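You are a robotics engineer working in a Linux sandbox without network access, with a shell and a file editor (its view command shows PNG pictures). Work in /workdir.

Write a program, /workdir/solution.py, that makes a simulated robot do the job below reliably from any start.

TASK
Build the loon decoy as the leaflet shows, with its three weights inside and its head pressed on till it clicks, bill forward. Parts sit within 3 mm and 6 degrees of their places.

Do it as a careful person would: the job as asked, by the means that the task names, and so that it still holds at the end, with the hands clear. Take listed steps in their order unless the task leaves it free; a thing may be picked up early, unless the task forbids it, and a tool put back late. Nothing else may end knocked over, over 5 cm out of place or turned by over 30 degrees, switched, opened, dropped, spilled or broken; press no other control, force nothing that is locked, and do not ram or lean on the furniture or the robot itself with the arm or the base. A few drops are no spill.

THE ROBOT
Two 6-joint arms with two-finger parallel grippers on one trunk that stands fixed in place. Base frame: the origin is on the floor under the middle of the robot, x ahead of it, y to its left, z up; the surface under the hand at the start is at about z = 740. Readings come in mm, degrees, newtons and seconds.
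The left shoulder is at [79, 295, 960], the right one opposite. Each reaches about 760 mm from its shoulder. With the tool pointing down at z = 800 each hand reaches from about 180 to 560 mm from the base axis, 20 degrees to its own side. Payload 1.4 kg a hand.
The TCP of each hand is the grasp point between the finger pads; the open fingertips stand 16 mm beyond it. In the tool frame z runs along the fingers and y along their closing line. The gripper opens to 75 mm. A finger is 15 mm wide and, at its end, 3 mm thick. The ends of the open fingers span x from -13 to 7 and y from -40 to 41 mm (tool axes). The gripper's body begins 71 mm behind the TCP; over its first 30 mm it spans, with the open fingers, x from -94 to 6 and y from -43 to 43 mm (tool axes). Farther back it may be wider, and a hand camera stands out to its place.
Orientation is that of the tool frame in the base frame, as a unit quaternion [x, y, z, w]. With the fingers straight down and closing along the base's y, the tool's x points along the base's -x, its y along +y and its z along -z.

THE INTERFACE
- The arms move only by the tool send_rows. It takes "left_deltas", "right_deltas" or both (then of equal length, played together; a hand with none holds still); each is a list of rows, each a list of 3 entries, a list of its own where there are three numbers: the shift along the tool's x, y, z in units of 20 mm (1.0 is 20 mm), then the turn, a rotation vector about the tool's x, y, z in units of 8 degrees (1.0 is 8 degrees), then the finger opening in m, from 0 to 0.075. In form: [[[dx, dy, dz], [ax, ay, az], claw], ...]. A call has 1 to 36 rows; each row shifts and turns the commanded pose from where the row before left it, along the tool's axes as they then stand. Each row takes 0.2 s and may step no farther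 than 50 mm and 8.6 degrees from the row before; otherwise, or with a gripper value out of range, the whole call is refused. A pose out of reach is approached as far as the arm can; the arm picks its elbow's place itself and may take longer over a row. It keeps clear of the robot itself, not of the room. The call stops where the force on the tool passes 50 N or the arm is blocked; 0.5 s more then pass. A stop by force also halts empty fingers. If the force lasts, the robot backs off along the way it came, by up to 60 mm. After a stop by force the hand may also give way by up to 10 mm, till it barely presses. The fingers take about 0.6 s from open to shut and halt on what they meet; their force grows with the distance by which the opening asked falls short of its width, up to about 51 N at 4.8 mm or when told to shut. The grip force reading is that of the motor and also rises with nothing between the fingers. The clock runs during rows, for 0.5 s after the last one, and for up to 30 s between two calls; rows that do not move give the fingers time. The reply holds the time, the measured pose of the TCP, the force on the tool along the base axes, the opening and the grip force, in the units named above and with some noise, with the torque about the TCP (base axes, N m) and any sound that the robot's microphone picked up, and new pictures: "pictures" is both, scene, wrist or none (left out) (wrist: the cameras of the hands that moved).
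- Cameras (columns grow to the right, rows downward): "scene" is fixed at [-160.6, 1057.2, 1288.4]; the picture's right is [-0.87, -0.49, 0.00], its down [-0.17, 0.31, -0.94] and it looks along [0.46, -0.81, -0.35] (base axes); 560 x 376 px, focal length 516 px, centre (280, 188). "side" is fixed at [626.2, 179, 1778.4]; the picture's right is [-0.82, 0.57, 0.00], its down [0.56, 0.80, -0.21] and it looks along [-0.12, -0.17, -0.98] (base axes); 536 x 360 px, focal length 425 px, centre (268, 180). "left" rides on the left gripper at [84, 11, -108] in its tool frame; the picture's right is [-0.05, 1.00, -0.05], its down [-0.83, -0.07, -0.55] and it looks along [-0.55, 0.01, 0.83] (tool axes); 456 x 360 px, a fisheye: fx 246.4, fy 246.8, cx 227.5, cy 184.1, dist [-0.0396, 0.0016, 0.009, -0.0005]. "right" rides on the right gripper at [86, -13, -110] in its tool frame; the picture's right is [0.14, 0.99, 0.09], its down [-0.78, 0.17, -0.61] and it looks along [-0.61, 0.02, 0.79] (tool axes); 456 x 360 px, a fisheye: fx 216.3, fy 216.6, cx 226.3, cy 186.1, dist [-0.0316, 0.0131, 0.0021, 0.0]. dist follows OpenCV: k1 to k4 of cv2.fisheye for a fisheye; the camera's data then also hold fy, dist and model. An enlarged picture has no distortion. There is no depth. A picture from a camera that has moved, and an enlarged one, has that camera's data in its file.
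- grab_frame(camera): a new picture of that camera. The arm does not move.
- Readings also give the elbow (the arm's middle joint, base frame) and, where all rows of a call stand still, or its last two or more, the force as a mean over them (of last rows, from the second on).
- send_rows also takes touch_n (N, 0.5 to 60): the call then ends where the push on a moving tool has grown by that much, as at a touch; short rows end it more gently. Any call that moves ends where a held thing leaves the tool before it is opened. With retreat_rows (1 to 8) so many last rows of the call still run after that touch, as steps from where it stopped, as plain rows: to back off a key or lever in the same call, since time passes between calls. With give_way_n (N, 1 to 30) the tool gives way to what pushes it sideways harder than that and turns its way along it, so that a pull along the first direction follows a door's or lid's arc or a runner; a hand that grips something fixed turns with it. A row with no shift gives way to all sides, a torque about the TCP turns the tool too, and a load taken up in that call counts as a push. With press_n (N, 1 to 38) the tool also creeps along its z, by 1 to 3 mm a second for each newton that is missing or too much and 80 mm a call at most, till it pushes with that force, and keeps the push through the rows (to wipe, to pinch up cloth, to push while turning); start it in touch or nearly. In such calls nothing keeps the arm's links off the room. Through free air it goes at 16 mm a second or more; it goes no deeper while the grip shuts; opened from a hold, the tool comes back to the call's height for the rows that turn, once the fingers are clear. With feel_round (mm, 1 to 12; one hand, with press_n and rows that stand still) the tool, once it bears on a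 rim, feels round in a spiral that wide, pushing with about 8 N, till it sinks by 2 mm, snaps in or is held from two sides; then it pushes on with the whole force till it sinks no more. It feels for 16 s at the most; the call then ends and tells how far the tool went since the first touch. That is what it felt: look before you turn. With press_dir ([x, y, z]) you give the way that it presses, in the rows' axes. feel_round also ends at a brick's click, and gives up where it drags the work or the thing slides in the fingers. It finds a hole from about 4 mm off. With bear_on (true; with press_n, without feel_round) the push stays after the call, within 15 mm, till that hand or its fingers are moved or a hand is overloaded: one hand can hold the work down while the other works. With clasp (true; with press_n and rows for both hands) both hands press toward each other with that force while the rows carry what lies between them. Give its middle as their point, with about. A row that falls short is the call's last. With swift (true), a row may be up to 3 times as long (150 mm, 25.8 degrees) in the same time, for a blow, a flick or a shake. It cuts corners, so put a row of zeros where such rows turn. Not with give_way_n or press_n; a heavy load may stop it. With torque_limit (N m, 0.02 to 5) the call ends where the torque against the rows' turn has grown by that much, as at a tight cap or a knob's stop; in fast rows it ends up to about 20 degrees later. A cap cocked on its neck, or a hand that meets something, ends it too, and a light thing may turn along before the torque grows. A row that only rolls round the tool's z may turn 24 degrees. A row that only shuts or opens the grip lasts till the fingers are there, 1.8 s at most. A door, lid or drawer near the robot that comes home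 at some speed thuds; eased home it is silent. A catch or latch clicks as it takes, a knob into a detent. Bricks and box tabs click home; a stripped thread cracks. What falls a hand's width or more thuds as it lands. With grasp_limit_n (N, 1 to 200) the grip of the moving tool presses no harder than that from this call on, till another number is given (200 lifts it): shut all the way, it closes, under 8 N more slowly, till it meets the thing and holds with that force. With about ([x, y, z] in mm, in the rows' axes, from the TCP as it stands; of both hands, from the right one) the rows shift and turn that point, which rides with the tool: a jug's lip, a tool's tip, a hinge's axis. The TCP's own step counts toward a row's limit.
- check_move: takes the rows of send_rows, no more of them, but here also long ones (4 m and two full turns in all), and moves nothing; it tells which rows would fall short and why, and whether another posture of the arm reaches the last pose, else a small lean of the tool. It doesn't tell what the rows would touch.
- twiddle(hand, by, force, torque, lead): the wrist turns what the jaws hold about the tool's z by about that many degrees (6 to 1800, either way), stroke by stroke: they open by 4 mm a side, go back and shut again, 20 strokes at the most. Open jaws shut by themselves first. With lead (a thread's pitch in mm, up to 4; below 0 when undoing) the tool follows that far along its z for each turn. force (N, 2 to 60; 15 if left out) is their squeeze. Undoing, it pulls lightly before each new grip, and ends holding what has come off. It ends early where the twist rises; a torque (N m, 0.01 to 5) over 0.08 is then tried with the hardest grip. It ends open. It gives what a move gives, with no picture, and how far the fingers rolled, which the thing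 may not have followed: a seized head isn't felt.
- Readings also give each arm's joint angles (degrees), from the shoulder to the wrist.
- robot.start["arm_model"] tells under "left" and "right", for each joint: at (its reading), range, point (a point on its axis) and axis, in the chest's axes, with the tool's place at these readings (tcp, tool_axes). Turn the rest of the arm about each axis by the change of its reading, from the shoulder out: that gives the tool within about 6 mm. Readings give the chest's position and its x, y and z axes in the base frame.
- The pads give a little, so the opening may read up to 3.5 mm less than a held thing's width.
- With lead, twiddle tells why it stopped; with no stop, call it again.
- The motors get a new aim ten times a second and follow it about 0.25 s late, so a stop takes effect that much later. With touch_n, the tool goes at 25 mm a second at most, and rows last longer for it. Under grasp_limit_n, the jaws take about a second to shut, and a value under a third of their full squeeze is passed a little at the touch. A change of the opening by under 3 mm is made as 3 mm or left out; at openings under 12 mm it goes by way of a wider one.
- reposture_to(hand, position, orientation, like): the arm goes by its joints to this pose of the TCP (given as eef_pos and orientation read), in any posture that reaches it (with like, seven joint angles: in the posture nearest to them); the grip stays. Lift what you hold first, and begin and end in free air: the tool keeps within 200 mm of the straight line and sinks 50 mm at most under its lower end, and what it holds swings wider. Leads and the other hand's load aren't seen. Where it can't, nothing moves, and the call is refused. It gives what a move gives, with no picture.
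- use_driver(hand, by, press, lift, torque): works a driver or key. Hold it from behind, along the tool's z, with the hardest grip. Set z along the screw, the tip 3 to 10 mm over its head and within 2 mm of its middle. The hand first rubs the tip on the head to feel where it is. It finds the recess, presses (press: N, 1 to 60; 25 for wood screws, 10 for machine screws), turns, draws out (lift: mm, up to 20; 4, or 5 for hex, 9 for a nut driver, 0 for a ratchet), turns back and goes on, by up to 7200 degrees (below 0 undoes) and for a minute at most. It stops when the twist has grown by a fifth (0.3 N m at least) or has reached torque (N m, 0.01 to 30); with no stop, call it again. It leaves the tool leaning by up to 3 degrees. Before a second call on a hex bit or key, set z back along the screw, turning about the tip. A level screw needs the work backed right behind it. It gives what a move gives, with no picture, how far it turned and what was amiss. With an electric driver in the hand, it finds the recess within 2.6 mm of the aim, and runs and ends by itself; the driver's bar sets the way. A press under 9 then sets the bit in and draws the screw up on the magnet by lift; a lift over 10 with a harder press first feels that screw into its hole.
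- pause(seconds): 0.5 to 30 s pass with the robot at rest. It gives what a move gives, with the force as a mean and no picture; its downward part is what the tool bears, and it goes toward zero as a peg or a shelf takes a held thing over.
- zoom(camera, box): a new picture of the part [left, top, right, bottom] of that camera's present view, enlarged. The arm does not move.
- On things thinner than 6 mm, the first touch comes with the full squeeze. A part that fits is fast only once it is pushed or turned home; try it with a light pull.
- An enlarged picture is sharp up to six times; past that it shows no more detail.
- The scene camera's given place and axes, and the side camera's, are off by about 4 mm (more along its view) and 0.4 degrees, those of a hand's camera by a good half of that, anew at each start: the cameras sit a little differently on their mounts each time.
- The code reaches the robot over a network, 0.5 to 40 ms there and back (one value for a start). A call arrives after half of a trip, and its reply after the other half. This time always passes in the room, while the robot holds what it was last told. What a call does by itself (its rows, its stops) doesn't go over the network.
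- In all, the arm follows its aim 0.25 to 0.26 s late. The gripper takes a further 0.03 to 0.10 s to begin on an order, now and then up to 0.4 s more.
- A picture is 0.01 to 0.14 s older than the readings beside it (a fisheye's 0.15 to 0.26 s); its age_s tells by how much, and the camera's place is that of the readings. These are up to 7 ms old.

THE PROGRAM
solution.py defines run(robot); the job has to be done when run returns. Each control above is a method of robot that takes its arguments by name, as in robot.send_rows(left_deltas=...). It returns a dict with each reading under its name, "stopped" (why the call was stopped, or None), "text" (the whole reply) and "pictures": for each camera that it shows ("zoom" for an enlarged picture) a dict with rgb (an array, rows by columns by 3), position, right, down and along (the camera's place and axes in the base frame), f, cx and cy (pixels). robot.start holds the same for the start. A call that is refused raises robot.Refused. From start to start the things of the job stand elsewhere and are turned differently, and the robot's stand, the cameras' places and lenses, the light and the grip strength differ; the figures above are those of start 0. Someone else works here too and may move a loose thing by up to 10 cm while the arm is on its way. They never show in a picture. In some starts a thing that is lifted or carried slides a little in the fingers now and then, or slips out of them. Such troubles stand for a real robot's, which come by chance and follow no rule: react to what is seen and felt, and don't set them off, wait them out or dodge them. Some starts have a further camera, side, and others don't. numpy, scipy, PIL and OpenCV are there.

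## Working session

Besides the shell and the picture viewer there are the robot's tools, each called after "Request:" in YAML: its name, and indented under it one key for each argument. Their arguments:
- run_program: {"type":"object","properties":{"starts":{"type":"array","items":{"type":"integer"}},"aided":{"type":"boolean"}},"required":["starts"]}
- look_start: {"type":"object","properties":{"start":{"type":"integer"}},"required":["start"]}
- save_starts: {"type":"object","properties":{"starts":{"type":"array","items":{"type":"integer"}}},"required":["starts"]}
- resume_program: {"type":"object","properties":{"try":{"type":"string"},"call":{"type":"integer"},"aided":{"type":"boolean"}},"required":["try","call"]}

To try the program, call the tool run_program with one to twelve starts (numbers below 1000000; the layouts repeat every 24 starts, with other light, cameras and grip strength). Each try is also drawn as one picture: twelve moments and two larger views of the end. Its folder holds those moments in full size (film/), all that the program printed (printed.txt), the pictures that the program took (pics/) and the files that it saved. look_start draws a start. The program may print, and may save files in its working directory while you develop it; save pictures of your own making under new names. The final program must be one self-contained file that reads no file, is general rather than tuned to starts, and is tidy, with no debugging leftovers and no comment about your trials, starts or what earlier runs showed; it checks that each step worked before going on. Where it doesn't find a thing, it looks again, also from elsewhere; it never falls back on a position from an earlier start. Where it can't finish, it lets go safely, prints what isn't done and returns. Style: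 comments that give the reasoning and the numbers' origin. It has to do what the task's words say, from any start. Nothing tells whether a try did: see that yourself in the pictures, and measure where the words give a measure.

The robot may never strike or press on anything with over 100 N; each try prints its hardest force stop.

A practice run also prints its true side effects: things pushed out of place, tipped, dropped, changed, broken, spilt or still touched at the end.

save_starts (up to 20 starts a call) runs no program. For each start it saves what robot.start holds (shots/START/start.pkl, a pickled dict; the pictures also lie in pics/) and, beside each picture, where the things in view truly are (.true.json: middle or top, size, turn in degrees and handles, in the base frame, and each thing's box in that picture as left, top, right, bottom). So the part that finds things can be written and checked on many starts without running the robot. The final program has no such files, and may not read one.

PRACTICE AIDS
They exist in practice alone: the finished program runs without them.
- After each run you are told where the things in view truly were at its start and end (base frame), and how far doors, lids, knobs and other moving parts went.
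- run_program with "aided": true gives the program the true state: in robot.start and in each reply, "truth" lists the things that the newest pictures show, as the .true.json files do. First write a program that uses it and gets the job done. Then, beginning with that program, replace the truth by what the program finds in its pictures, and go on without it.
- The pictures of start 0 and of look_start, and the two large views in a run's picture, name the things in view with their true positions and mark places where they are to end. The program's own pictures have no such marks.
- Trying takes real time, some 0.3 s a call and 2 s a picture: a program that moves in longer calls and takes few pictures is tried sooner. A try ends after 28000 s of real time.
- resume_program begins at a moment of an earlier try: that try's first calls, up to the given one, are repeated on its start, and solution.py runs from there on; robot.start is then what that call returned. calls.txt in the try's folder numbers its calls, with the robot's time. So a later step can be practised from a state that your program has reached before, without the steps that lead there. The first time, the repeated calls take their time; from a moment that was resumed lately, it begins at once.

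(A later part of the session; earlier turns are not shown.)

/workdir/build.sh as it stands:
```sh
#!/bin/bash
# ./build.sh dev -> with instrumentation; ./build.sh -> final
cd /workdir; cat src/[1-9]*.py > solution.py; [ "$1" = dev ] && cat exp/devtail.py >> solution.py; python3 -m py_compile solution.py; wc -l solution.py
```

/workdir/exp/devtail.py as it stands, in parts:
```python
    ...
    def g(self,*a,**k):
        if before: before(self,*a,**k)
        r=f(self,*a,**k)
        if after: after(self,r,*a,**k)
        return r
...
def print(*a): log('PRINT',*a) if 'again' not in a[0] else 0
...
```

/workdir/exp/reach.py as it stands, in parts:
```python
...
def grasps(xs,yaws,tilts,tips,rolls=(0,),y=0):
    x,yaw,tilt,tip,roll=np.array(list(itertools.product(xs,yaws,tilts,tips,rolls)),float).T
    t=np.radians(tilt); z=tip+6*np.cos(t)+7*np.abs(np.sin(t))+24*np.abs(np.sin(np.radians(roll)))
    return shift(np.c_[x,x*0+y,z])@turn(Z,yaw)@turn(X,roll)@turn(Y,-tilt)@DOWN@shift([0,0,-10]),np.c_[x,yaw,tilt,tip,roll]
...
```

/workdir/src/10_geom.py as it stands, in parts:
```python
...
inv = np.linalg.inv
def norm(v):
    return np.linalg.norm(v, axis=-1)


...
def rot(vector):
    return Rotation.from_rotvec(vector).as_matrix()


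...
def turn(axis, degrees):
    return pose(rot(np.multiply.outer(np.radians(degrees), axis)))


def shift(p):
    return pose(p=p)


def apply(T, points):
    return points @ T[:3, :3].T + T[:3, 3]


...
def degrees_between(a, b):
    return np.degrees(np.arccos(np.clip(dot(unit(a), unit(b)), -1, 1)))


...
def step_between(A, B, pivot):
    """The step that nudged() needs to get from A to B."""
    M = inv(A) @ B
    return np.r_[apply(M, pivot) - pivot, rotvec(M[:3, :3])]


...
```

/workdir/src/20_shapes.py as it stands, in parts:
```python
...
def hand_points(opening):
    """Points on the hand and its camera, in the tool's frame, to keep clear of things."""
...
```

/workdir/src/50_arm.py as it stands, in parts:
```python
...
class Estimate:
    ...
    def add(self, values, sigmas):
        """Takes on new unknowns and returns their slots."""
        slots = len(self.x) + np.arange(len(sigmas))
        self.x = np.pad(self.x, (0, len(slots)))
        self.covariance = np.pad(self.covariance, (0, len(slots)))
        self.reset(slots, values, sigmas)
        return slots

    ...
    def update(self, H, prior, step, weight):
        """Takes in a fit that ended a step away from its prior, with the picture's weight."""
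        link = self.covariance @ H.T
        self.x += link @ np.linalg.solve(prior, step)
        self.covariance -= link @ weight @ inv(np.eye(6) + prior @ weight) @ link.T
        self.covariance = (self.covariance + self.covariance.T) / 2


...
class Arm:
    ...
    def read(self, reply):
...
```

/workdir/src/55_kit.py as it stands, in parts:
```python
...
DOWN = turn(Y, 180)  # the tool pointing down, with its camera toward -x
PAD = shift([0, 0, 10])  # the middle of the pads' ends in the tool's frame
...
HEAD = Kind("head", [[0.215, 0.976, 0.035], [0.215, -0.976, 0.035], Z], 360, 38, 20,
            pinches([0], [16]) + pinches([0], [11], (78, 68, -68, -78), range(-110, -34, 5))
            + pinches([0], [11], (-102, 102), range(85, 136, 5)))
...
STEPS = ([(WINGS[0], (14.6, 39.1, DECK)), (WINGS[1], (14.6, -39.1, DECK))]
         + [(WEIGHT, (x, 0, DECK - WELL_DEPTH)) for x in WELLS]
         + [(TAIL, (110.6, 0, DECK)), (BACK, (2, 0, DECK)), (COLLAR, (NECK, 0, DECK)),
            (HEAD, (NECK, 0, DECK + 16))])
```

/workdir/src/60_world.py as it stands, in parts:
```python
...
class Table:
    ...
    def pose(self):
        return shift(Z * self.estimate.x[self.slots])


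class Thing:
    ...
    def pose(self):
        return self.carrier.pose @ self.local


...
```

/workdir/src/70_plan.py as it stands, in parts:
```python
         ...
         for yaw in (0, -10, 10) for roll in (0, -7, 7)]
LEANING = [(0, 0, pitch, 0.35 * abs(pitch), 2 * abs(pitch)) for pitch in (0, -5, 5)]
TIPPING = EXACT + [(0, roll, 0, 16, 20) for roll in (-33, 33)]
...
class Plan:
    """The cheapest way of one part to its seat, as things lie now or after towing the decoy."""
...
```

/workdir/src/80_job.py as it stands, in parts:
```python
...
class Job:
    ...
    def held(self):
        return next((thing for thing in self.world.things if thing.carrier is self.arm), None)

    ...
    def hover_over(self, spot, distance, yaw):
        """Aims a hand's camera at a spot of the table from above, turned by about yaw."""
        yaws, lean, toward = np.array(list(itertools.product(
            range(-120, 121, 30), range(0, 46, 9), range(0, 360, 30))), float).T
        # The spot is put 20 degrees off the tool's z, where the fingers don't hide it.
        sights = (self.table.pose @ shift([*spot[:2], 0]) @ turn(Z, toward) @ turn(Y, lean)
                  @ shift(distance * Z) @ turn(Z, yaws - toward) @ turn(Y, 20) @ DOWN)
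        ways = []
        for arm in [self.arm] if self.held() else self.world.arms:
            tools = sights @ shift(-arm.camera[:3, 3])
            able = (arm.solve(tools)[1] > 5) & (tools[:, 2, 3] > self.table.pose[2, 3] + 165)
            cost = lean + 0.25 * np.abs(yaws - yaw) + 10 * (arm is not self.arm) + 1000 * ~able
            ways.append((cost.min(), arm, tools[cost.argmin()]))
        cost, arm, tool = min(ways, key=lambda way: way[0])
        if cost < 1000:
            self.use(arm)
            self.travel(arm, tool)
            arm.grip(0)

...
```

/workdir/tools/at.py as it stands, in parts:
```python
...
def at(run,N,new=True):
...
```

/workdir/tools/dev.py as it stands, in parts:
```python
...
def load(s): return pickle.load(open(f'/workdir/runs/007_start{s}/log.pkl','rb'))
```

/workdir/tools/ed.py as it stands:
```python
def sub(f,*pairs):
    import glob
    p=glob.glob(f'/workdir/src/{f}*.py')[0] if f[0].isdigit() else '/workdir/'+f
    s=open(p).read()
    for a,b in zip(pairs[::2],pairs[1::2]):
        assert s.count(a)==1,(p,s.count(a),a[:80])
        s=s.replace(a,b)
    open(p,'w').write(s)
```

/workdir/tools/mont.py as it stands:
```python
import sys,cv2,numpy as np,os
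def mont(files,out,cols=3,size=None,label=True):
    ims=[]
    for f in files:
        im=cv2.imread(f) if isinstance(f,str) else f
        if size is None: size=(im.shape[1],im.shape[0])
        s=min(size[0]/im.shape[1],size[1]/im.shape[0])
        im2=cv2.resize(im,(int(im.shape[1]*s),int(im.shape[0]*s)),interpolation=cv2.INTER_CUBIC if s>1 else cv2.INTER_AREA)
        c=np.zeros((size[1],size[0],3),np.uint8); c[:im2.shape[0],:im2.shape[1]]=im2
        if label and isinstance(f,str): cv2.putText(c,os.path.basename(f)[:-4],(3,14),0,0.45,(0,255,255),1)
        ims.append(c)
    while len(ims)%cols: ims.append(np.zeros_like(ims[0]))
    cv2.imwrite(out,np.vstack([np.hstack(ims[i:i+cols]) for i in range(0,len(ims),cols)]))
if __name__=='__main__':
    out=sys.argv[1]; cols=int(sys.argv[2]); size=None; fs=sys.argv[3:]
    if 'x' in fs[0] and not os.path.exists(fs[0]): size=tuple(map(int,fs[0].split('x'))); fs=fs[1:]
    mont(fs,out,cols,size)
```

```bash
cd /workdir && cat > /tmp/t.py <<'E'
exec(open('/workdir/tools/at.py').read())
job,G,rec=at(sys.argv[1],int(sys.argv[2]),False); globals().update({k:v for k,v in G.items() if not k.startswith('__')})
p=job.held(); arm=job.arm; P=Plan(job.world,p,shift(STEPS[-1][1])); g=inv(p.local)
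k=np.argmin([np.abs((x-g)/[1,1,1,50]).sum() for x in HEAD.grasps]); s=step_between(HEAD.grasps[k],g,np.array([0,0,10.])); print(sys.argv[1],'dev',s[:3],np.degrees(s[3:]),'pad',(g@PAD)[:3,3])
hand=hand_points(52); margin=0.06*np.maximum(norm(hand)-35,0)
for gg in (HEAD.grasps[k],g):
  for pitch in (0,-5,5):
    T=pose(rot(np.radians(pitch)*gg[:3,1])@gg[:3,:3],(gg@PAD)[:3,3]+.35*abs(pitch)*Z)@inv(PAD); z=apply(T,hand)[:,2]-margin
    print(pitch,'lean',degrees_between(T[:3,2],-Z).round(),'above',z.min().round(1),hand[z.argmin()])
E
export OMP_NUM_THREADS=1; python3 /tmp/t.py 023_start15 416 & python3 /tmp/t.py 023_start16 482; wait; sed -n '/ADVANCE collar/,/SEATED collar/p' runs/023_start18/log.txt | sed -n '/insert/,/SETBACK/p' | cut -c1-130 | head -40
```

```text
023_start15 dev [-1.  -0.3  3.7] [1.1 0.2 0.1] pad [-0.1 -1.7  7.5]
0 lean 40.0 above -5.5 [-94.  51. -54.]
-5 lean 35.0 above 5.6 [-3.9 26.  16. ]
5 lean 45.0 above -13.6 [-94.  51. -54.]
0 lean 40.0 above -10.1 [-94.  51. -54.]
-5 lean 35.0 above 1.6 [-94.  51. -54.]
5 lean 45.0 above -18.2 [-94.  51. -54.]
023_start16 dev [-3.5 -0.   1. ] [0.2 0.5 0. ] pad [0.4 2.  8. ]
0 lean 40.0 above -5.5 [-94.  51. -54.]
-5 lean 35.0 above 5.6 [-3.9 26.  16. ]
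5 lean 45.0 above -13.6 [-94.  51. -54.]
0 lean 40.0 above -9.5 [-94.  51. -54.]
-5 lean 35.0 above 2.1 [-94.  51. -54.]
5 lean 45.0 above -17.6 [-94.  51. -54.]
  insert tool [528. -24. 798.] yaw 27 tilt 23 slack 28 [c458 cpu69]
      k131 collar mm0 sup 0.70 sh 0.84 sur 0.9 [ 1.   0.1 -0.4] [ 0.   1.  -0.2]
      k131 collar mm20 sup 0.70 sh 0.84 sur 0.9 [ 1.   0.1 -0.5] [ 0.   1.  -0.2]
      k131 collar mm20L sup 0.61 sh 0.67 sur 1.8 [ 6.2 -0.1  4.6] [ 2.2 21.4  0.1]
      k132 collar mm0 sup 0.75 sh 0.84 sur 1.4 [-0.8 -0.   0.7] [ 0.2  1.8 -0.8]
      k132 collar mm15 sup 0.75 sh 0.84 sur 1.4 [-0.8 -0.   0.7] [ 0.2  1.8 -0.8]
      k132 collar mm15L sup 0.75 sh 0.84 sur 0.3 [-0.7 -0.   0.7] [ 0.1  1.8 -0.9]
      k131 hull mm0 sup 0.89 sh 0.49 sur 3.9 [ 5.3 -1.4  3.4] [-1.1  0.6  0.3]
      k133 collar mm0 sup 0.69 sh 0.84 sur 0.7 [ 0.6  0.  -0.4] [ 0.  -0.5 -0. ]
      k133 collar mm20 sup 0.69 sh 0.84 sur 0.7 [ 0.7  0.  -0.4] [ 0.  -0.5 -0. ]
      k133 collar mm20L sup 0.66 sh 0.67 sur 1.8 [10.8  1.4  5.1] [-3.2 10.7  0.1]
      k134 collar mm0 sup 0.77 sh 0.84 sur 0.5 [-0.5  0.   0.3] [ 0.1  0.1 -0.2]
      k134 collar mm15 sup 0.56 sh 0.67 sur 14.5 [ 3.5  0.1 10.7] [-0.2  9.7  0.1]
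      k134 collar mm15L sup 0.44 sh 0.72 sur 1.9 [2.3 1.2 7. ] [-1.7 20.8 -0.5]
      k133 hull mm0 sup 0.92 sh 0.49 sur 1.6 [-2.1  0.4 -0.1] [-0.1  0.4 -0. ]
      k135 collar mm0 sup 0.69 sh 0.84 sur 0.8 [ 0.7  0.  -0.5] [-0.  -0.5 -0. ]
      k135 collar mm20 sup 0.70 sh 0.84 sur 0.8 [ 0.7  0.  -0.5] [-0.  -0.5 -0. ]
      k135 collar mm20L sup 0.69 sh 0.68 sur 1.5 [9.7 1.  6.6] [-2.2  9.  -0.1]
      k136 collar mm0 sup 0.81 sh 0.85 sur 0.3 [-0.1 -0.   0. ] [ 0.   0.  -0.2]
      k135 hull mm0 sup 0.92 sh 0.47 sur 0.6 [-0.2  0.  -0.2] [-0.1  0.   0.1]
    ! stopped in row 6 (right hand): touch
    ! stopped in row 4 (right hand): touch
    reach False [-0.5  0.3 30. ] in hull [-94.4  -0.2  72.5] F [-4.3, -1.9, 0.5]
      k137 collar mm0 sup 0.27 sh 0.81 sur 1.7 [-1.4  0.1 -0.4] [-0.1 -1.3 -0. ]
      k137 collar mm20 sup 0.28 sh 0.82 sur 2.2 [-1.9  0.2 -0.4] [-0.2 -1.8 -0.1]
      k137 collar mm20L sup 0.72 sh 0.87 sur 1.9 [-4.3 -0.1  1. ] [  1.  -26.9  -0.3]
      k138 collar mm0 sup 0.22 sh 0.79 sur 3.7 [-0.1  0.8  0.7] [-0.   4.9  0. ]
      k138 collar mm15 sup 0.78 sh 0.87 sur 17.1 [-4.6 -0.1  1.3] [  0.6 -26.3   0.3]
      k138 collar mm15L sup 0.78 sh 0.86 sur 1.9 [-4.6 -0.1  1.3] [  0.6 -26.3   0.4]
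      k137 hull mm0 sup 0.93 sh 0.46 sur 0.7 [-0.1  0.1  0.5] [-0.2  0.1 -0.2]
  SETBACK the way to the seat has changed [c489 cpu73]
  insert tool [526. -28. 797.] yaw 42 tilt 23 slack 28 [c511 cpu75]
      k144 collar mm0 sup 0.67 sh 0.76 sur 1.6 [ 2.4  0.1 -1.1] [-0.2  0.5  0.1]
      k144 collar mm20 sup 0.67 sh 0.75 sur 1.6 [ 2.4  0.1 -1.1] [-0.2  0.5  0.1]
      k144 collar mm20L sup 0.70 sh 0.76 sur 0.4 [ 3.6  0.2 -1.9] [-0.4 -0.1 -0.3]
      k145 collar mm0 sup 0.82 sh 0.75 sur 1.1 [ 1.1  0.1 -0.3] [0.4 1.1 0.4]
      k144 hull mm0 sup 0.78 sh 0.59 sur 3.2 [ 4.4 -2.8  2.8] [-0.9  0.6  0.6]
      k144 hull mm25 sup 0.82 sh 0.58 sur 3.1 [ 4.4 -2.8  2.8] [-0.9  0.5  0.6]
      k146 collar mm0 sup 0.71 sh 0.76 sur 1.1 [ 1.2 -0.1 -0.8] [-0.1 -0.3  0. ]
      k146 collar mm20 sup 0.71 sh 0.75 sur 1.1 [ 1.2 -0.1 -0.8] [-0.1 -0.3  0. ]
```

```bash
cd /workdir && cat > tools/inserts.py <<'E'
# true offset of the held part from its seat just before each guarded descent (tool x, tool y), with pitch
import pickle,numpy as np,glob,sys,re
from scipy.spatial.transform import Rotation as R
goal={'wing':[(15.6,38.7),(15.6,-38.7)],'weight':[(-36,0),(2,0),(40,0)],'back':[(2,0)],'tail':[(112.3,0)],'collar':[(-95,0)],'head':[(-127,0)]}
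ent={'wing':58,'weight':41,'back':65,'tail':58,'collar':76,'head':76}
for d in sorted(sum((glob.glob('/workdir/runs/'+a) for a in sys.argv[1:]),[])):
    st,rec=pickle.load(open(d+'/rec.pkl','rb')); rec=[(i,r,t) for i,(n,r,t) in enumerate(rec) if n!='zoom']; out=[]
    for (i,r,t),(_,r2,_) in zip(rec,rec[1:]):
        for s in('left','right'):
            dz=r[s+'_eef_pos'][2]-r2[s+'_eef_pos'][2]; dt=r2['time_s']-r['time_s']
            if r[s+'_grasp_force']>12 and r[s+'_grip_width']>15 and t and dz>4:
                h=[x for x in t if 'hull' in x['name']]
                if not h: continue
                h=h[0]; M=R.from_euler('z',h['yaw'],degrees=True).as_matrix()
                for x in t:
                    k=x['name'].split()[-1]
                    if k in goal:
                        z=x['foot_top_z'][0]-h['foot_top_z'][0]; p=np.subtract(x['centre'],h['centre'])@M; e=p[:2]-np.array(goal[k]); e=e[np.linalg.norm(e,axis=1).argmin()]
                        if np.linalg.norm(e)<12 and ent[k]-3<z<ent[k]+9 and (z-dz<ent[k]-2 or r2['stopped']):
                            a=R.from_quat(r[s+'_orientation']).as_matrix()[:2,0]; a/=np.linalg.norm(a); e=M[:2,:2]@e
                            out.append(f"{k[:2]}{e@a:+.0f},{a[0]*e[1]-a[1]*e[0]:+.0f}/{min(x['tilt'],180-x['tilt'])}"+'X'*(z-dz>ent[k]-6))
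    print(d[-11:],' '.join(out))
E
python3 tools/inserts.py '022*' '023*'; python3 tools/mont.py v/a.jpg 3 600x474 runs/023_start18/k{135,136,137}.jpg
```

```text
022_start10 wi-0,-1/1 wi+1,-1/1 we+2,-0/1 we-0,-0/1 we-1,-0/0 ta-1,-2/0 ba-3,-0/1 co+3,-2/1 he-2,-0/1
022_start12 wi-0,+1/1 wi-1,+0/2 we-1,-0/0 we-1,-1/1 we+1,-0/1 ta-1,+0/1 ba+0,-0/1 co+1,-0/1 he+0,-0/2
/022_start3 wi+3,-0/1 wi-1,+1/3 we-1,+0/1 we-0,-0/2 we+1,-1/1 ta-0,-1/0 ba-1,-0/0 co-0,+0/0 he-3,+1/1
/022_start5 wi-1,+0/1 wi+1,+1/0 we-3,-1/4 we-2,+1/1 we-0,+0/1 ta+1,-0/0 ba-0,-1/2X ba+1,+1/2 co+0,-2/1 he+4,-1/3
/022_start6 wi-0,+0/0 wi+1,+1/1 we+1,-1/0 we-0,+0/2 we-1,+1/1 ta-1,-1/0 ba-2,-7/9 ba-2,-6/8 ba-4,-3/9X ba-0,-5/5 ba-1,-1/1 ba+2,+0/1X ba-1,-1/1 co-1,-2/1 he-1,-1/1
/022_start7 wi+1,-1/2 wi+1,-0/0 we+0,+1/1 we-2,-1/1 we-0,-1/2 ta+0,+3/2 ba-1,+1/1 co-0,-0/2 he-1,+0/1
023_start11 wi+0,-1/2 wi+0,-0/0 we-2,-1/1 we-1,-1/1 we-2,-1/0 ta+0,-1/1 ba+0,+0/1 co+2,-1/1 he+0,-1/1
023_start13 wi-1,-1/1 wi-1,-1/0 we+0,-0/1 we-1,-0/2 we-0,-0/1 ta-1,-1/1 ba-0,-1/1 co+1,-0/1 he-1,-1/0
023_start15 wi-2,-1/1 wi-2,+0/1 we+0,-1/1 we+0,-0/2 we-0,-1/1 ta-1,+0/1 ba+0,-0/1 co-2,-1/1 he-0,-0/1
023_start16 wi+1,+1/1 wi-1,-0/1 we+0,+1/2 we+1,+1/2 we+1,+0/2 ta+2,+0/0 ba-0,+1/1 co-0,-2/2 he+1,+2/1
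023_start17 wi-0,-0/1 wi-1,+0/0 we-0,+1/2 we-0,+0/2 we-0,-1/2 ta+1,-1/1 ba-0,-1/2 co+1,-1/0 he-1,-2/0
023_start18 wi-0,-0/1 wi+2,-1/1 we-0,-1/1 we-1,-4/2X we+0,-1/2 we+1,-1/1 ta+3,+1/2X ta+3,+1/3 ba+1,+0/0 co+3,+1/0X co+1,-0/0 he+2,-0/1
```

View /workdir/v/a.jpg

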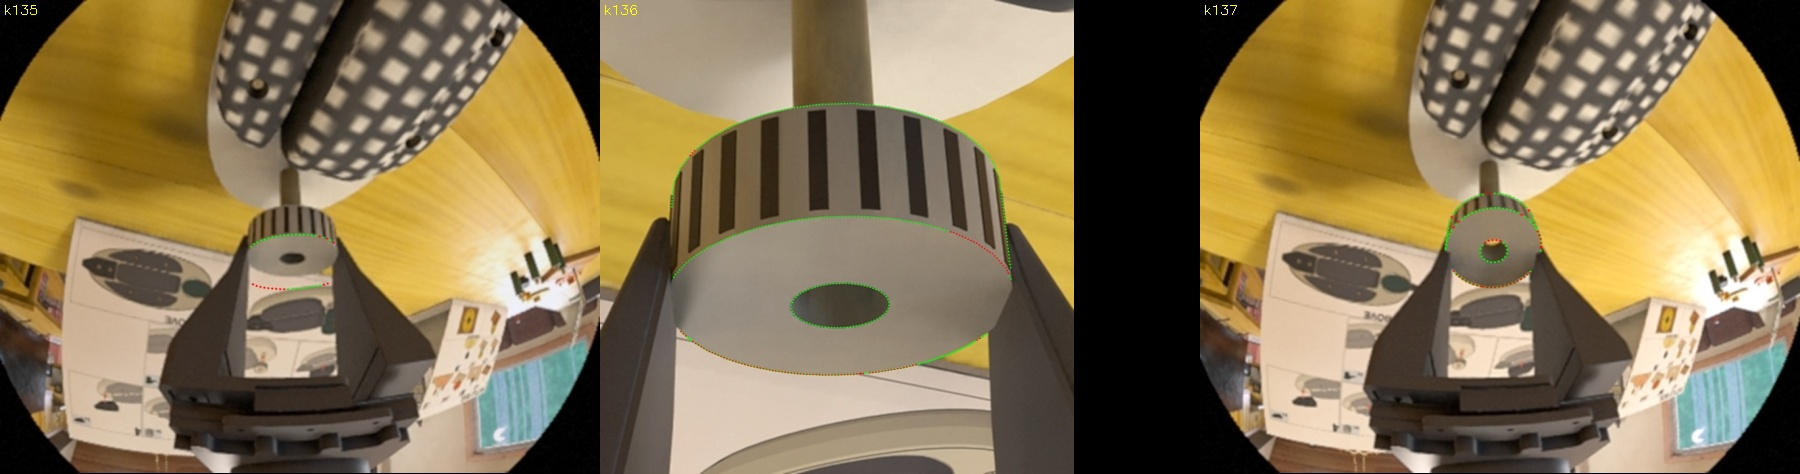

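```bash
cd /workdir && python3 - <<'E'
exec(open('tools/ed.py').read())
sub('70','''LEANING = [(0, 0, pitch, 0.35 * abs(pitch), 2 * abs(pitch)) for pitch in (0, -5, 5)]''',
'''LEANING = [(0, 0, pitch, 0.35 * abs(pitch), abs(pitch) ** 3 / 12) for pitch in (0, -5, 5, -7.5, 7.5)]''')
sub('80','''        # The spot is put 20 degrees off the tool's z, where the fingers don't hide it.
''','''        # The spot is put well off the tool's z, where the fingers and their load don't hide it.
        aside = 35 * (self.held() is not None) * (-1) ** (toward // 30)
''','''turn(Z, yaws - toward) @ turn(Y, 20) @ DOWN)''','''turn(Z, yaws - toward) @ turn(X, aside) @ turn(Y, 20) @ DOWN)''')
E
python3 - <<'E'
import json,glob,collections
S=collections.defaultdict(set)
for f in glob.glob('/workdir/shots/*/pics/*scene.true.json'):
    d=json.load(open(f)); d=d if isinstance(d,list) else d.get('things',d)
    for t in d:
        if t['name'].split()[-1] in('hull','wing','back','collar','weight','tail'): S[t['name']].add(tuple(t['size']))
print(dict(S))
E
./build.sh dev && cd /tmp/sm && timeout 300 python3 /workdir/tools/smoke.py 2>&1 | tail -5; grep FOUND log.txt | head -14
```

```text
{'decoy hull': {(269.0, 114.0, 77.0)}, 'decoy wing': {(163.0, 33.0, 24.0)}, 'ballast weight': {(22.0, 22.0, 27.0)}, 'decoy back': {(137.0, 41.0, 45.0)}, 'decoy tail': {(79.0, 39.0, 24.0)}, 'striped collar': {(45.0, 45.0, 16.0)}}
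1949 solution.py
  File "<string>", line 753, in look
KeyError: 'right'

END done 0 [c145 cpu71] pics 98
CRASHgrep: log.txt: No such file or directory
```

Request:
run_program:
  starts: [19,21,22,23,3,5]
  aided: true

```text
start 19: the program ran to its end; ended at 590 s after 442 calls; force stops 0; side effects: none; picture: runs/024_start19/film.png
truly, at the start (base frame, mm): decoy hull middle [476.0, 79.0, 778.0], turned -91.0 degrees; decoy wing middle [544.0, 363.0, 751.0], turned -96.0 degrees; decoy wing middle [298.0, 245.0, 751.0], turned -107.0 degrees; ballast weight middle [521.0, -257.0, 752.0], turned -1.0 degrees; ballast weight middle [413.0, -87.0, 752.0], turned 28.0 degrees; ballast weight middle [539.0, -300.0, 752.0], turned 7.0 degrees; decoy back middle [587.0, 112.0, 762.0], turned -77.0 degrees; decoy tail middle [347.0, 65.0, 751.0], turned 80.0 degrees; striped collar middle [354.0, -165.0, 747.0], turned 56.0 degrees; decoy head middle [608.0, -158.0, 752.0], turned -161.0 degrees; reel rung middle [342.0, 467.0, 769.0], turned -66.0 degrees; reel rung middle [400.0, 459.0, 769.0], turned -134.0 degrees; reel rung middle [328.0, 528.0, 769.0], turned -35.0 degrees; reel rung middle [270.0, 525.0, 769.0], turned -101.0 degrees; reel knob middle [519.0, 552.0, 749.0], turned -137.0 degrees
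truly, at the end (base frame, mm): decoy hull middle [476.0, 79.0, 778.0], turned -91.0 degrees; decoy wing middle [514.0, 63.0, 791.0], turned -90.0 degrees; decoy wing middle [437.0, 64.0, 791.0], turned -92.0 degrees; ballast weight middle [476.0, 77.0, 780.0], turned 78.0 degrees; ballast weight middle [477.0, 115.0, 780.0], turned 72.0 degrees; ballast weight middle [475.0, 39.0, 780.0], turned 78.0 degrees; decoy back middle [476.0, 76.0, 802.0], turned -91.0 degrees; decoy tail middle [474.0, -34.0, 791.0], turned -91.0 degrees; striped collar middle [478.0, 174.0, 787.0], turned 82.0 degrees; decoy head middle [478.0, 206.0, 831.0], turned -91.0 degrees; reel rung middle [270.0, 525.0, 769.0], turned -101.0 degrees; reel rung middle [328.0, 528.0, 769.0], turned -35.0 degrees; reel rung middle [342.0, 467.0, 769.0], turned -66.0 degrees; reel wall plate middle [327.0, 691.0, 802.0], turned -39.0 degrees; reel rung middle [400.0, 459.0, 769.0], turned -134.0 degrees; pegged disc middle [259.0, 896.0, 754.0], turned -77.0 degrees
JUDGE OK [] n9 worst 1.0 snap True done 9

start 21: the program ran to its end; ended at 759 s after 512 calls; force stops 0; side effects: none; picture: runs/024_start21/film.png
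truly, at the start (base frame, mm): decoy hull middle [476.0, -83.0, 773.0], turned -98.0 degrees; decoy wing middle [557.0, 138.0, 747.0], turned -91.0 degrees; decoy wing middle [466.0, 194.0, 747.0], turned -124.0 degrees; ballast weight middle [354.0, -246.0, 748.0], turned 84.0 degrees; ballast weight middle [360.0, -75.0, 748.0], turned 80.0 degrees; ballast weight middle [234.0, -222.0, 748.0], turned 87.0 degrees; decoy back middle [388.0, 142.0, 757.0], turned 87.0 degrees; decoy tail middle [652.0, 53.0, 746.0], turned -118.0 degrees; striped collar middle [478.0, -326.0, 742.0], turned -134.0 degrees; decoy head middle [432.0, -471.0, 747.0], turned -69.0 degrees; reel rung middle [459.0, 338.0, 765.0], turned -128.0 degrees; reel rung middle [552.0, 336.0, 765.0], turned -54.0 degrees; reel rung middle [488.0, 412.0, 765.0], turned -51.0 degrees
truly, at the end (base frame, mm): decoy hull middle [476.0, -83.0, 773.0], turned -98.0 degrees; decoy wing middle [512.0, -105.0, 787.0], turned -98.0 degrees; decoy wing middle [435.0, -94.0, 787.0], turned -99.0 degrees; ballast weight middle [476.0, -85.0, 776.0], turned 163.0 degrees; ballast weight middle [470.0, -123.0, 776.0], turned -60.0 degrees; ballast weight middle [481.0, -47.0, 776.0], turned 16.0 degrees; decoy back middle [388.0, 142.0, 757.0], turned 87.0 degrees; decoy tail middle [652.0, 53.0, 746.0], turned -118.0 degrees; striped collar middle [478.0, -326.0, 742.0], turned -134.0 degrees; decoy head middle [432.0, -471.0, 747.0], turned -69.0 degrees; reel rung middle [488.0, 412.0, 765.0], turned -51.0 degrees; reel rung middle [459.0, 338.0, 765.0], turned -128.0 degrees
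JUDGE FAIL ['back', 'tail', 'collar', 'head'] n9 worst 522.9 snap False done 4

start 22: the program ran to its end; ended at 619 s after 468 calls; force stops 0; side effects: none; picture: runs/024_start22/film.png
truly, at the start (base frame, mm): decoy hull middle [465.0, -32.0, 772.0], turned -102.0 degrees; decoy wing middle [497.0, 266.0, 746.0], turned -82.0 degrees; decoy wing middle [304.0, 207.0, 746.0], turned -104.0 degrees; ballast weight middle [359.0, 82.0, 747.0], turned -110.0 degrees; ballast weight middle [350.0, -85.0, 747.0], turned 77.0 degrees; ballast weight middle [619.0, -123.0, 747.0], turned -40.0 degrees; decoy back middle [586.0, 101.0, 756.0], turned -94.0 degrees; decoy tail middle [619.0, -40.0, 745.0], turned -116.0 degrees; striped collar middle [378.0, -231.0, 741.0], turned -141.0 degrees; decoy head middle [579.0, -298.0, 746.0], turned -129.0 degrees; reel rung middle [440.0, 376.0, 764.0], turned -123.0 degrees; reel rung middle [358.0, 448.0, 764.0], turned -31.0 degrees
truly, at the end (base frame, mm): decoy hull middle [465.0, -32.0, 772.0], turned -103.0 degrees; decoy wing middle [499.0, -56.0, 786.0], turned -102.0 degrees; decoy wing middle [424.0, -39.0, 786.0], turned -104.0 degrees; ballast weight middle [473.0, 2.0, 775.0], turned 160.0 degrees; ballast weight middle [465.0, -35.0, 775.0], turned 125.0 degrees; ballast weight middle [456.0, -72.0, 775.0], turned -54.0 degrees; decoy back middle [465.0, -36.0, 796.0], turned -102.0 degrees; decoy tail middle [441.0, -142.0, 785.0], turned -103.0 degrees; striped collar middle [486.0, 60.0, 781.0], turned -166.0 degrees; decoy head middle [492.0, 91.0, 824.0], turned -102.0 degrees; reel rung middle [358.0, 448.0, 764.0], turned -31.0 degrees; reel rung middle [443.0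, 450.0, 764.0], turned -34.0 degrees; reel wall plate middle [441.0, 668.0, 796.0], turned -77.0 degrees; reel rung middle [440.0, 376.0, 764.0], turned -123.0 degrees; reel rung middle [520.0, 492.0, 764.0], turned -60.0 degrees
JUDGE OK [] n9 worst 2.1 snap True done 9

start 23: the program ran to its end; ended at 906 s after 592 calls; force stops 0; side effects: none; picture: runs/024_start23/film.png
truly, at the start (base frame, mm): decoy hull middle [378.0, -51.0, 786.0], turned -92.0 degrees; decoy wing middle [730.0, 198.0, 760.0], turned -96.0 degrees; decoy wing middle [556.0, 221.0, 760.0], turned -78.0 degrees; ballast weight middle [710.0, -158.0, 761.0], turned 100.0 degrees; ballast weight middle [550.0, -409.0, 761.0], turned -32.0 degrees; ballast weight middle [516.0, -281.0, 761.0], turned -29.0 degrees; decoy back middle [530.0, -3.0, 770.0], turned -105.0 degrees; decoy tail middle [661.0, 18.0, 760.0], turned 168.0 degrees; striped collar middle [469.0, -253.0, 756.0], turned 132.0 degrees; decoy head middle [669.0, -346.0, 761.0], turned 134.0 degrees; reel rung middle [488.0, 414.0, 778.0], turned -97.0 degrees; reel rung middle [487.0, 464.0, 778.0], turned -94.0 degrees; reel rung middle [588.0, 452.0, 778.0], turned -67.0 degrees; reel rung middle [642.0, 354.0, 778.0], turned -52.0 degrees
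truly, at the end (base frame, mm): decoy hull middle [378.0, -51.0, 786.0], turned -93.0 degrees; decoy wing middle [416.0, -69.0, 800.0], turned -92.0 degrees; decoy wing middle [339.0, -65.0, 800.0], turned -93.0 degrees; ballast weight middle [380.0, -16.0, 789.0], turned -131.0 degrees; ballast weight middle [378.0, -54.0, 789.0], turned -112.0 degrees; ballast weight middle [377.0, -92.0, 789.0], turned 104.0 degrees; decoy back middle [379.0, -55.0, 810.0], turned -93.0 degrees; decoy tail middle [374.0, -164.0, 800.0], turned -93.0 degrees; striped collar middle [382.0, 43.0, 796.0], turned -65.0 degrees; decoy head middle [383.0, 75.0, 839.0], turned -92.0 degrees; reel rung middle [487.0, 464.0, 778.0], turned -94.0 degrees; reel rung middle [488.0, 414.0, 778.0], turned -97.0 degrees
JUDGE OK [] n9 worst 2.3 snap True done 9

start 3: the program ran to its end; ended at 950 s after 619 calls; force stops 0; side effects: none; picture: runs/024_start3/film.png
truly, at the start (base frame, mm): decoy hull middle [507.0, -28.0, 775.0], turned -76.0 degrees; decoy wing middle [506.0, 272.0, 748.0], turned -81.0 degrees; decoy wing middle [344.0, 127.0, 748.0], turned -68.0 degrees; ballast weight middle [327.0, -53.0, 750.0], turned -71.0 degrees; ballast weight middle [389.0, -337.0, 750.0], turned -48.0 degrees; ballast weight middle [419.0, -265.0, 750.0], turned -39.0 degrees; decoy back middle [567.0, 332.0, 759.0], turned -92.0 degrees; decoy tail middle [647.0, 45.0, 748.0], turned -122.0 degrees; striped collar middle [405.0, -131.0, 744.0], turned 30.0 degrees; decoy head middle [521.0, -294.0, 749.0], turned 45.0 degrees; reel rung middle [426.0, 365.0, 766.0], turned -130.0 degrees; reel rung middle [362.0, 410.0, 766.0], turned -140.0 degrees; reel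 rung middle [415.0, 417.0, 766.0], turned -114.0 degrees
truly, at the end (base frame, mm): decoy hull middle [536.0, -23.0, 775.0], turned -49.0 degrees; decoy wing middle [575.0, -9.0, 788.0], turned -50.0 degrees; decoy wing middle [516.0, -60.0, 788.0], turned -49.0 degrees; ballast weight middle [512.0, 5.0, 778.0], turned -37.0 degrees; ballast weight middle [537.0, -24.0, 778.0], turned 97.0 degrees; ballast weight middle [561.0, -53.0, 778.0], turned -16.0 degrees; decoy back middle [534.0, -21.0, 814.0], turned 130.0 degrees; decoy tail middle [635.0, 38.0, 746.0], turned 20.0 degrees; striped collar middle [689.0, 412.0, 744.0], turned -62.0 degrees; decoy head middle [290.0, 48.0, 749.0], turned -92.0 degrees; reel rung middle [362.0, 410.0, 766.0], turned -140.0 degrees; reel rung middle [415.0, 417.0, 766.0], turned -114.0 degrees; reel wall plate middle [431.0, 609.0, 799.0], turned -113.0 degrees; reel rung middle [443.0, 456.0, 766.0], turned -104.0 degrees; reel rung middle [426.0, 365.0, 766.0], turned -130.0 degrees; pegged disc middle [376.0, 824.0, 751.0], turned -84.0 degrees

start 5: the program ran to its end; ended at 671 s after 330 calls; force stops 0; side effects: none; picture: runs/024_start5/film.png
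truly, at the start (base frame, mm): decoy hull middle [502.0, -134.0, 772.0], turned -117.0 degrees; decoy wing middle [598.0, 103.0, 745.0], turned -91.0 degrees; decoy wing middle [501.0, 98.0, 745.0], turned -99.0 degrees; ballast weight middle [197.0, -406.0, 747.0], turned -148.0 degrees; ballast weight middle [277.0, -151.0, 747.0], turned 175.0 degrees; ballast weight middle [619.0, -365.0, 747.0], turned 180.0 degrees; decoy back middle [400.0, 70.0, 756.0], turned -68.0 degrees; decoy tail middle [641.0, -172.0, 745.0], turned 167.0 degrees; striped collar middle [484.0, -511.0, 741.0], turned -77.0 degrees; decoy head middle [514.0, -432.0, 746.0], turned 169.0 degrees; reel rung middle [563.0, 365.0, 763.0], turned -116.0 degrees; reel rung middle [533.0, 255.0, 763.0], turned -156.0 degrees; reel rung middle [613.0, 371.0, 763.0], turned -129.0 degrees; reel rung middle [629.0, 205.0, 763.0], turned -102.0 degrees
truly, at the end (base frame, mm): decoy hull middle [502.0, -134.0, 772.0], turned -117.0 degrees; decoy wing middle [629.0, 160.0, 750.0], turned 19.0 degrees; decoy wing middle [510.0, 80.0, 745.0], turned -102.0 degrees; ballast weight middle [197.0, -406.0, 747.0], turned -148.0 degrees; ballast weight middle [277.0, -151.0, 747.0], turned 175.0 degrees; ballast weight middle [619.0, -365.0, 747.0], turned 180.0 degrees; decoy back middle [400.0, 70.0, 756.0], turned -68.0 degrees; decoy tail middle [641.0, -172.0, 745.0], turned 167.0 degrees; striped collar middle [484.0, -511.0, 741.0], turned -77.0 degrees; decoy head middle [514.0, -432.0, 746.0], turned 169.0 degrees
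JUDGE FAIL ['wing', 'wing', 'weight', 'weight', 'weight', 'back', 'tail', 'collar', 'head'] n9 worst 467.4 snap False done 0
```

```bash
cd /workdir; python3 tools/sum.py 024; for s in 21 3 5; do tail -4 runs/024_start$s/log.txt | cut -c1-200; done
```

```text
024/19 wi:PI+ wi:PI+ we:PI+ we:PI+ we:PI+ ta:PI+ ba:PI+ co:PI+ he:PDPDPI+ | hy0/0 | OK 1.0
024/21 wi:PDP!LPI+ wi:PDPI+ we:P!LPI+ we:PI+ we:LLLPDPI+!LLLLLLLLLLLLLLLLL! | hy29/88 | FAIL ['back', 'tail', 'collar', 'head'] n9 worst 522.9 snap False done 4
      wing+ slipped  [c92]; weight slipped  [c193]; weight doesn't sit in its place [c376]; STUCK weight is nowhere to be seen [c506]
024/22 wi:PDPI+ wi:PI+ we:PI+ we:PI+ we:PI+ ta:PI+ ba:PI+ co:PI+ he:PDPI+ | hy1/0 | OK 2.1
024/23 wi:SLSLPI+ wi:PI+ we:PDPI+ we:PI+ we:PI+ ta:SLLLLLLLLPDPI+ ba:PI+ co:PI+ he:PDPDPI- | hy1/2 | OK 2.3
024/3 wi:PI+ wi:PI+ we:PI+ we:PI+ we:PI+ ta:SLSLPDPI+ ba:PI+ co:PI+ he:PDPDPI---!LLLLLLLLLLLLLLLLL!B
      hull isn't where it was [c533]; STUCK hull is nowhere to be seen [c608]
024/5 wi:P!LSLSLSLSLSLSLSLSLSLSLS! | hy-74/88 | FAIL ['wing', 'wing', 'weight', 'weight', 'weight', 'back', 'tail', 'collar', 'head'] n9 worst 467.4 snap False done 0
      wing+ slipped  [c85]; STUCK wing+ could not be fitted [c324]
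PRINT Not finished: the weight is nowhere to be seen. Still to fit: weight, tail, back, collar, head.
TRUTH wing [17 39 40] 0/0; wing [ 17 -39  40] -1/0; weig [ 2  0 28] -99/0; weig [40  0 28] 38/180; weig [-36   0  28] 114/0; back [-211 -118    0] -175/0; tail [-159  155    0] -20/0; coll [240  36   
JUDGE FAIL ['back', 'tail', 'collar', 'head'] n9 worst 522.9 snap False done 4
END done 4 [c510 cpu112] pics 180
    ! stopped in row 2 (left hand): touch
    reach False [ 1.3  0.7 10.4] F [-0.1, -0.3, 1.6]
    LOSE head
END done 8 [c619 cpu117] pics 152
PRINT Not finished: the wing+ could not be fitted. Still to fit: wing+, wing-, weight, weight, weight, tail, back, collar, head.
TRUTH wing [-320  -20    0] 136/90; wing [-194  -90    0] 15/0; weig [ 381 -148    0] -31/0; weig [ 117 -193    0] -68/0; weig [153 209   0] -63/0; back [-135 -183    0] 49/0; tail [-29 141   0] -76/0
JUDGE FAIL ['wing', 'wing', 'weight', 'weight', 'weight', 'back', 'tail', 'collar', 'head'] n9 worst 467.4 snap False done 0
END done 0 [c328 cpu246] pics 111
```

```bash
cd /workdir && sed -n '/ADVANCE head/,/SETBACK/p' runs/024_start3/log.txt | tac | sed '/  pick/q' | tac | grep -vE "mm(15|20|25) " | cut -c1-135 | head -80
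```

```text
  pick left [301. -12. 736.] yaw -145 tilt 0 | tool [302. -11. 762.] yaw -145 tilt 10 roll 0 pad [ 0.  0. 16.] slack 26 [c467 cpu74]
      k123 tips mm8 sup 0.00 sh 0.00 sur 5.5 [-0.7  1.9 -2. ] [-0. -0.  0.]
      k123 head mm0 sup 0.41 sh 1.00 sur 1.3 [ 6.3  1.8 -0.2] [ 0.1 -0.   2.3]
      k124 head mm0 sup 0.96 sh 0.95 sur 2.8 [-2.5  0.4  1.8] [-0.  -0.1  0.3]
    reach True [-0.1 -0.6  0.1] F [0.3, 0.1, 0.9]
      k125 head mm0 sup 1.00 sh 0.55 sur 1.1 [-1.7 -0.1  1.5] [-0.6 -0.2  0.1]
    width 37.8
  insert tool [482.  63. 818.] yaw -76 tilt 10 slack 34 [c483 cpu74]
      k126 head mm0 sup 1.00 sh 0.50 sur 0.8 [-0.6  0.1  0.9] [-0.4  0.9 -0. ]
      k126 hull mm0 sup 0.85 sh 0.38 sur 0.6 [-0.5 -0.9 -0.4] [ 0.   0.1 -0.2]
      k127 head mm0 sup 0.96 sh 0.50 sur 0.7 [-0.6 -0.   0.8] [-0.2  0.6 -0.1]
      k127 hull mm0 sup 0.85 sh 0.34 sur 0.4 [-0.2  0.3  0.5] [ 0.1 -0.1 -0. ]
    ! stopped in row 5 (left hand): touch
    ! stopped in row 4 (left hand): touch
    reach False [ 0.3  0.1 22.9] in hull [-95.1   0.3  78.1] F [-1.4, 0.9, 0.2]
      k128 head mm0 sup 0.96 sh 0.50 sur 0.5 [-0.3 -0.   0.6] [-0.1  0.6 -0. ]
      k128 hull mm0 sup 0.80 sh 0.35 sur 0.4 [-0.1 -0.1  0.2] [ 0.1 -0.1 -0. ]
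      k129 head mm0 sup 1.00 sh 0.50 sur 0.4 [-0.3 -0.1  0.1] [-0.1  0.5 -0.1]
      k129 hull mm0 sup 0.85 sh 0.36 sur 1.7 [-0.8  0.7 -0.5] [ 0.  -0.  -0.1]
    ! stopped in row 5 (left hand): touch
    ! stopped in row 4 (left hand): touch
    reach False [-0.8  0.7 23.1] in hull [-95.8  -0.5  78.4] F [-4.0, 2.2, -0.2]
      k130 head mm0 sup 0.92 sh 0.48 sur 0.5 [-0.2  0.   0.4] [-0.2  0.7  0.1]
      k130 hull mm0 sup 0.79 sh 0.39 sur 0.9 [-0.3  0.3 -0.5] [-0.2 -0.1 -0. ]
      k131 head mm0 sup 0.95 sh 0.49 sur 0.4 [-0.3 -0.   0.3] [-0.   0.4 -0.1]
      k131 hull mm0 sup 0.83 sh 0.34 sur 0.9 [-0.2  0.8  0.4] [ 0.1 -0.1  0.1]
    ! stopped in row 5 (left hand): touch
    reach False [-1.1  0.4  5.4] in hull [-98.8  -1.   60.7] F [-4.7, 3.5, 8.3]
      k132 hull mm0 sup 0.77 sh 0.30 sur 1.5 [ 1.2 -0.7 -1.8] [-0.3 -0.  -0.2]
      k132 hull mm25L sup 0.75 sh 0.30 sur 1.4 [ 1.4 -0.9 -1.5] [-0.2 -0.2 -0.3]
      k132 head mm0 sup 1.00 sh 0.51 sur 1.2 [ 0.2 -0.3  0.4] [-1.2  0.  -0. ]
      k133 head mm0 sup 1.00 sh 0.50 sur 0.5 [ 0.1 -0.1  0.7] [-0.3  0.6  0.1]
      k133 hull mm0 sup 0.32 sh 0.35 sur 1.5 [ 1.1 -0.4 -0. ] [ 0.2  0.3 -0.3]
      k133 hull mm25L sup 0.43 sh 0.34 sur 1.6 [ 0.9 -1.8  1.7] [ 0.1  0.3 -1. ]
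    LOSE hull
  SETBACK the hull isn't where it was [c533 cpu77]
ADVANCE head [c534 cpu77]
  look_over [505.5 -27.8 736.5] 340 0 True [c534 cpu77]
  look_over [505.5 -27.8 736.5] 400 90 True [c539 cpu81]
  look_over [505.5 -27.8 736.5] 330 -90 True [c543 cpu84]
    ! heard: thud
  look_over (400, -50) 350 -70 True [c548 cpu86]
      k138 hull mm6 sup 0.47 sh 0.89 sur 0.7 [-0.9  0.5 -0.1] [-0.3  0.2  0. ]
      k138 hull mm6 sup 0.46 sh 0.89 sur 0.8 [ 8.1  1.8 -0.2] [-0.3  0.3  1.3]
      k138 hull mm6 sup 0.23 sh 0.80 sur 1.5 [ 2.  -2.  -4.1] [ 0.7 -0.6 -1.1]
      k138 hull mm6 sup 0.47 sh 0.89 sur 0.7 [-0.9  0.5 -0.1] [-0.3  0.2  0. ]
  look_over (610, -80) 350 -70 True [c553 cpu90]
  look_over (600, -380) 350 -70 True [c557 cpu90]
  look_over (340, -380) 350 -70 True [c562 cpu90]
  look_over (610, 230) 350 -70 True [c566 cpu91]
  look_over (450, 400) 350 -70 True [c571 cpu95]
  look_over (340, 230) 350 -70 True [c575 cpu98]
  look_over (400, -50) 330 70 True [c579 cpu101]
  look_over (610, -80) 330 70 True [c583 cpu102]
      k147 hull mm6 sup 0.60 sh 0.71 sur 1.3 [0.6 0.  1.6] [ 0.7 -0.1  0.1]
      k147 hull mm6 sup 0.59 sh 0.72 sur 1.3 [-2.7 -1.2  1.5] [ 0.7 -0.1  1.8]
      k147 hull mm6 sup 0.25 sh 0.79 sur 2.1 [-0.8  2.4 -4.6] [ 0.7 -0.7  1.3]
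      k147 hull mm6 sup 0.60 sh 0.71 sur 1.3 [0.6 0.  1.6] [ 0.7 -0.1  0.1]
  look_over (600, -380) 330 70 True [c588 cpu106]
  look_over (340, -380) 330 70 True [c592 cpu106]
  look_over (610, 230) 330 70 True [c596 cpu107]
  look_over (450, 400) 330 70 True [c600 cpu110]
  look_over (340, 230) 330 70 True [c604 cpu113]
STUCK the hull is nowhere to be seen [c608 cpu117]
PRINT Not finished: the hull is nowhere to be seen. Still to fit: head.
  put_back [c608 cpu117]
    ! stopped in row 13 (left hand): touch
    ! stopped in row 2 (left hand): touch
    reach False [ 1.3  0.7 10.4] F [-0.1, -0.3, 1.6]
    LOSE head
END done 8 [c619 cpu117] pics 152
```

```bash
cd /workdir && python3 - <<'E' | sed 's/\.0//g'
import pickle,numpy as np
st,rec=pickle.load(open('runs/024_start3/rec.pkl','rb'))
for i in list(range(484,536)):
    n,r,t=rec[i]
    if n=='zoom' or not (r['pictures'] or r['stopped'] or i>526): continue
    g=lambda n:([(x['centre'],x['yaw'],x['tilt'],x['foot_top_z'][0]) for x in t if n in x['name']] or [0])[0]
    print(i+1,'P' if r['pictures'] else ' ',np.round(r['left_eef_pos']),np.round(r['left_wrist_force']),g('hull'),g('head'))
E
python3 tools/mont.py v/a.jpg 3 600x474 runs/024_start3/k{123,125,127,131,132,133}.jpg; grep tips runs/024_start3/log.txt | cut -c1-80
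```

```text
486 P [484.  53. 878.] [ 2. -0.  1.] ([508, -29, 775], -76, 0, 736) ([475, 92, 883], -75, 1, 847)
494 P [484.  52. 853.] [ 2. -2. -1.] ([508, -29, 775], -76, 0, 736) ([475, 91, 857], -76, 2, 820)
502   [486.  50. 842.] [-6.  2. -1.] ([508, -29, 775], -76, 0, 736) ([476, 89, 847], -75, 3, 810)
503   [486.  51. 842.] [-1.  1.  0.] ([508, -29, 775], -76, 0, 736) ([476, 89, 847], -75, 3, 810)
505 P [486.  50. 852.] [-1.  1. -1.] ([508, -29, 775], -76, 0, 736) ([476, 89, 856], -75, 2, 819)
512 P [486.  51. 853.] [ 2. -2. -0.] ([508, -29, 775], -76, 0, 736) ([476, 89, 857], -76, 3, 819)
515   [486.  52. 843.] [-3.  2. -0.] ([508, -29, 775], -76, 0, 736) ([475, 90, 847], -75, 4, 808)
516   [486.  52. 843.] [-4.  2. -0.] ([508, -29, 775], -76, 0, 736) ([475, 90, 847], -75, 4, 809)
518 P [488.  51. 855.] [-3.  1. -2.] ([508, -29, 775], -76, 0, 736) ([478, 88, 859], -76, 3, 821)
522 P [486.  56. 853.] [ 4. -2. -1.] ([508, -29, 775], -76, 0, 736) ([475, 93, 856], -76, 4, 818)
528   [486.  55. 842.] [-4.  2. -0.] ([508, -30, 775], -76, 0, 736) ([476, 93, 846], -75, 5, 806)
529   [486.  56. 830.] [-2.  0.  4.] ([508, -30, 775], -76, 0, 736) ([476, 94, 835], -75, 4, 797)
530   [486.  55. 825.] [-5.  4.  8.] ([508, -30, 775], -76, 0, 736) ([476, 94, 830], -75, 4, 792)
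531 P [486.  55. 825.] [-5.  2.  8.] ([508, -30, 775], -76, 0, 736) ([476, 94, 830], -75, 4, 792)
532   [486.  52. 841.] [ 5. -4. -6.] ([508, -32, 782], -76, 4, 733) ([476, 90, 844], -76, 3, 806)
533 P [486.  52. 841.] [ 4. -2. -6.] ([508, -32, 781], -76, 4, 733) ([476, 90, 843], -76, 3, 806)
534   [486.  52. 868.] [ 0.  0. -8.] ([506, -26, 796], -76, 11, 730) ([476, 87, 874], -75, 6, 834)
535   [563.   6. 954.] [ 3. -1. -5.] ([610, 34, 845], 56, 52, 706) ([546, 4, 965], 46, 52, 902)
536   [576.   9. 966.] [ 6. -2. -4.] ([614, 36, 851], 68, 57, 708) ([563, 8, 977], 55, 57, 912)
      k1 tips mm8 sup 0.95 sh 1.00 sur 1.5 [-1.7  0.8  4.1] [ 0. -0. -0.]
      k2 tips mm8 sup 0.80 sh 1.00 sur 0.8 [0.  1.4 0.9] [ 0.1 -0.  -0.1]
      k33 tips mm8 sup 1.00 sh 0.93 sur 0.5 [ 0.   0.2 -0.2] [-0.  0.  0.]
      k41 tips mm8 sup 1.00 sh 0.90 sur 0.6 [-0.7 -0.   0.1] [ 0. -0.  0.]
      k49 tips mm8 sup 0.93 sh 1.00 sur 0.4 [ 0.2  0.1 -0.2] [-0.  0.  0.]
      k59 tips mm8 sup 1.00 sh 1.00 sur 0.2 [ 0.1 -0.  -0.1] [ 0.  0. -0.]
      k70 tips mm8 sup 1.00 sh 0.89 sur 0.6 [ 0.4 -0.  -0.4] [ 0.   0.1 -0. ]
      k88 tips mm8 sup 1.00 sh 1.00 sur 0.4 [-0.2  0.2 -0.1] [-0. -0. -0.]
      k92 tips mm8 sup 0.93 sh 0.83 sur 0.2 [-0.  0. -0.] [ 0. -0. -0.]
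      k100 tips mm8 sup 1.00 sh 1.00 sur 0.3 [-0.1  0.2  0. ] [-0. -0. -0.]
      k107 tips mm8 sup 0.99 sh 1.00 sur 0.3 [ 0.1  0.1 -0. ] [-0.  0. -0.]
      k115 tips mm8 sup 1.00 sh 0.78 sur 0.3 [-0.1  0.1  0.2] [-0. -0. -0.]
      k119 tips mm8 sup 0.88 sh 1.00 sur 0.2 [-0.2  0.   0.1] [ 0. -0. -0.]
      k123 tips mm8 sup 0.00 sh 0.00 sur 5.5 [-0.7  1.9 -2. ] [-0. -0.  0.]
```

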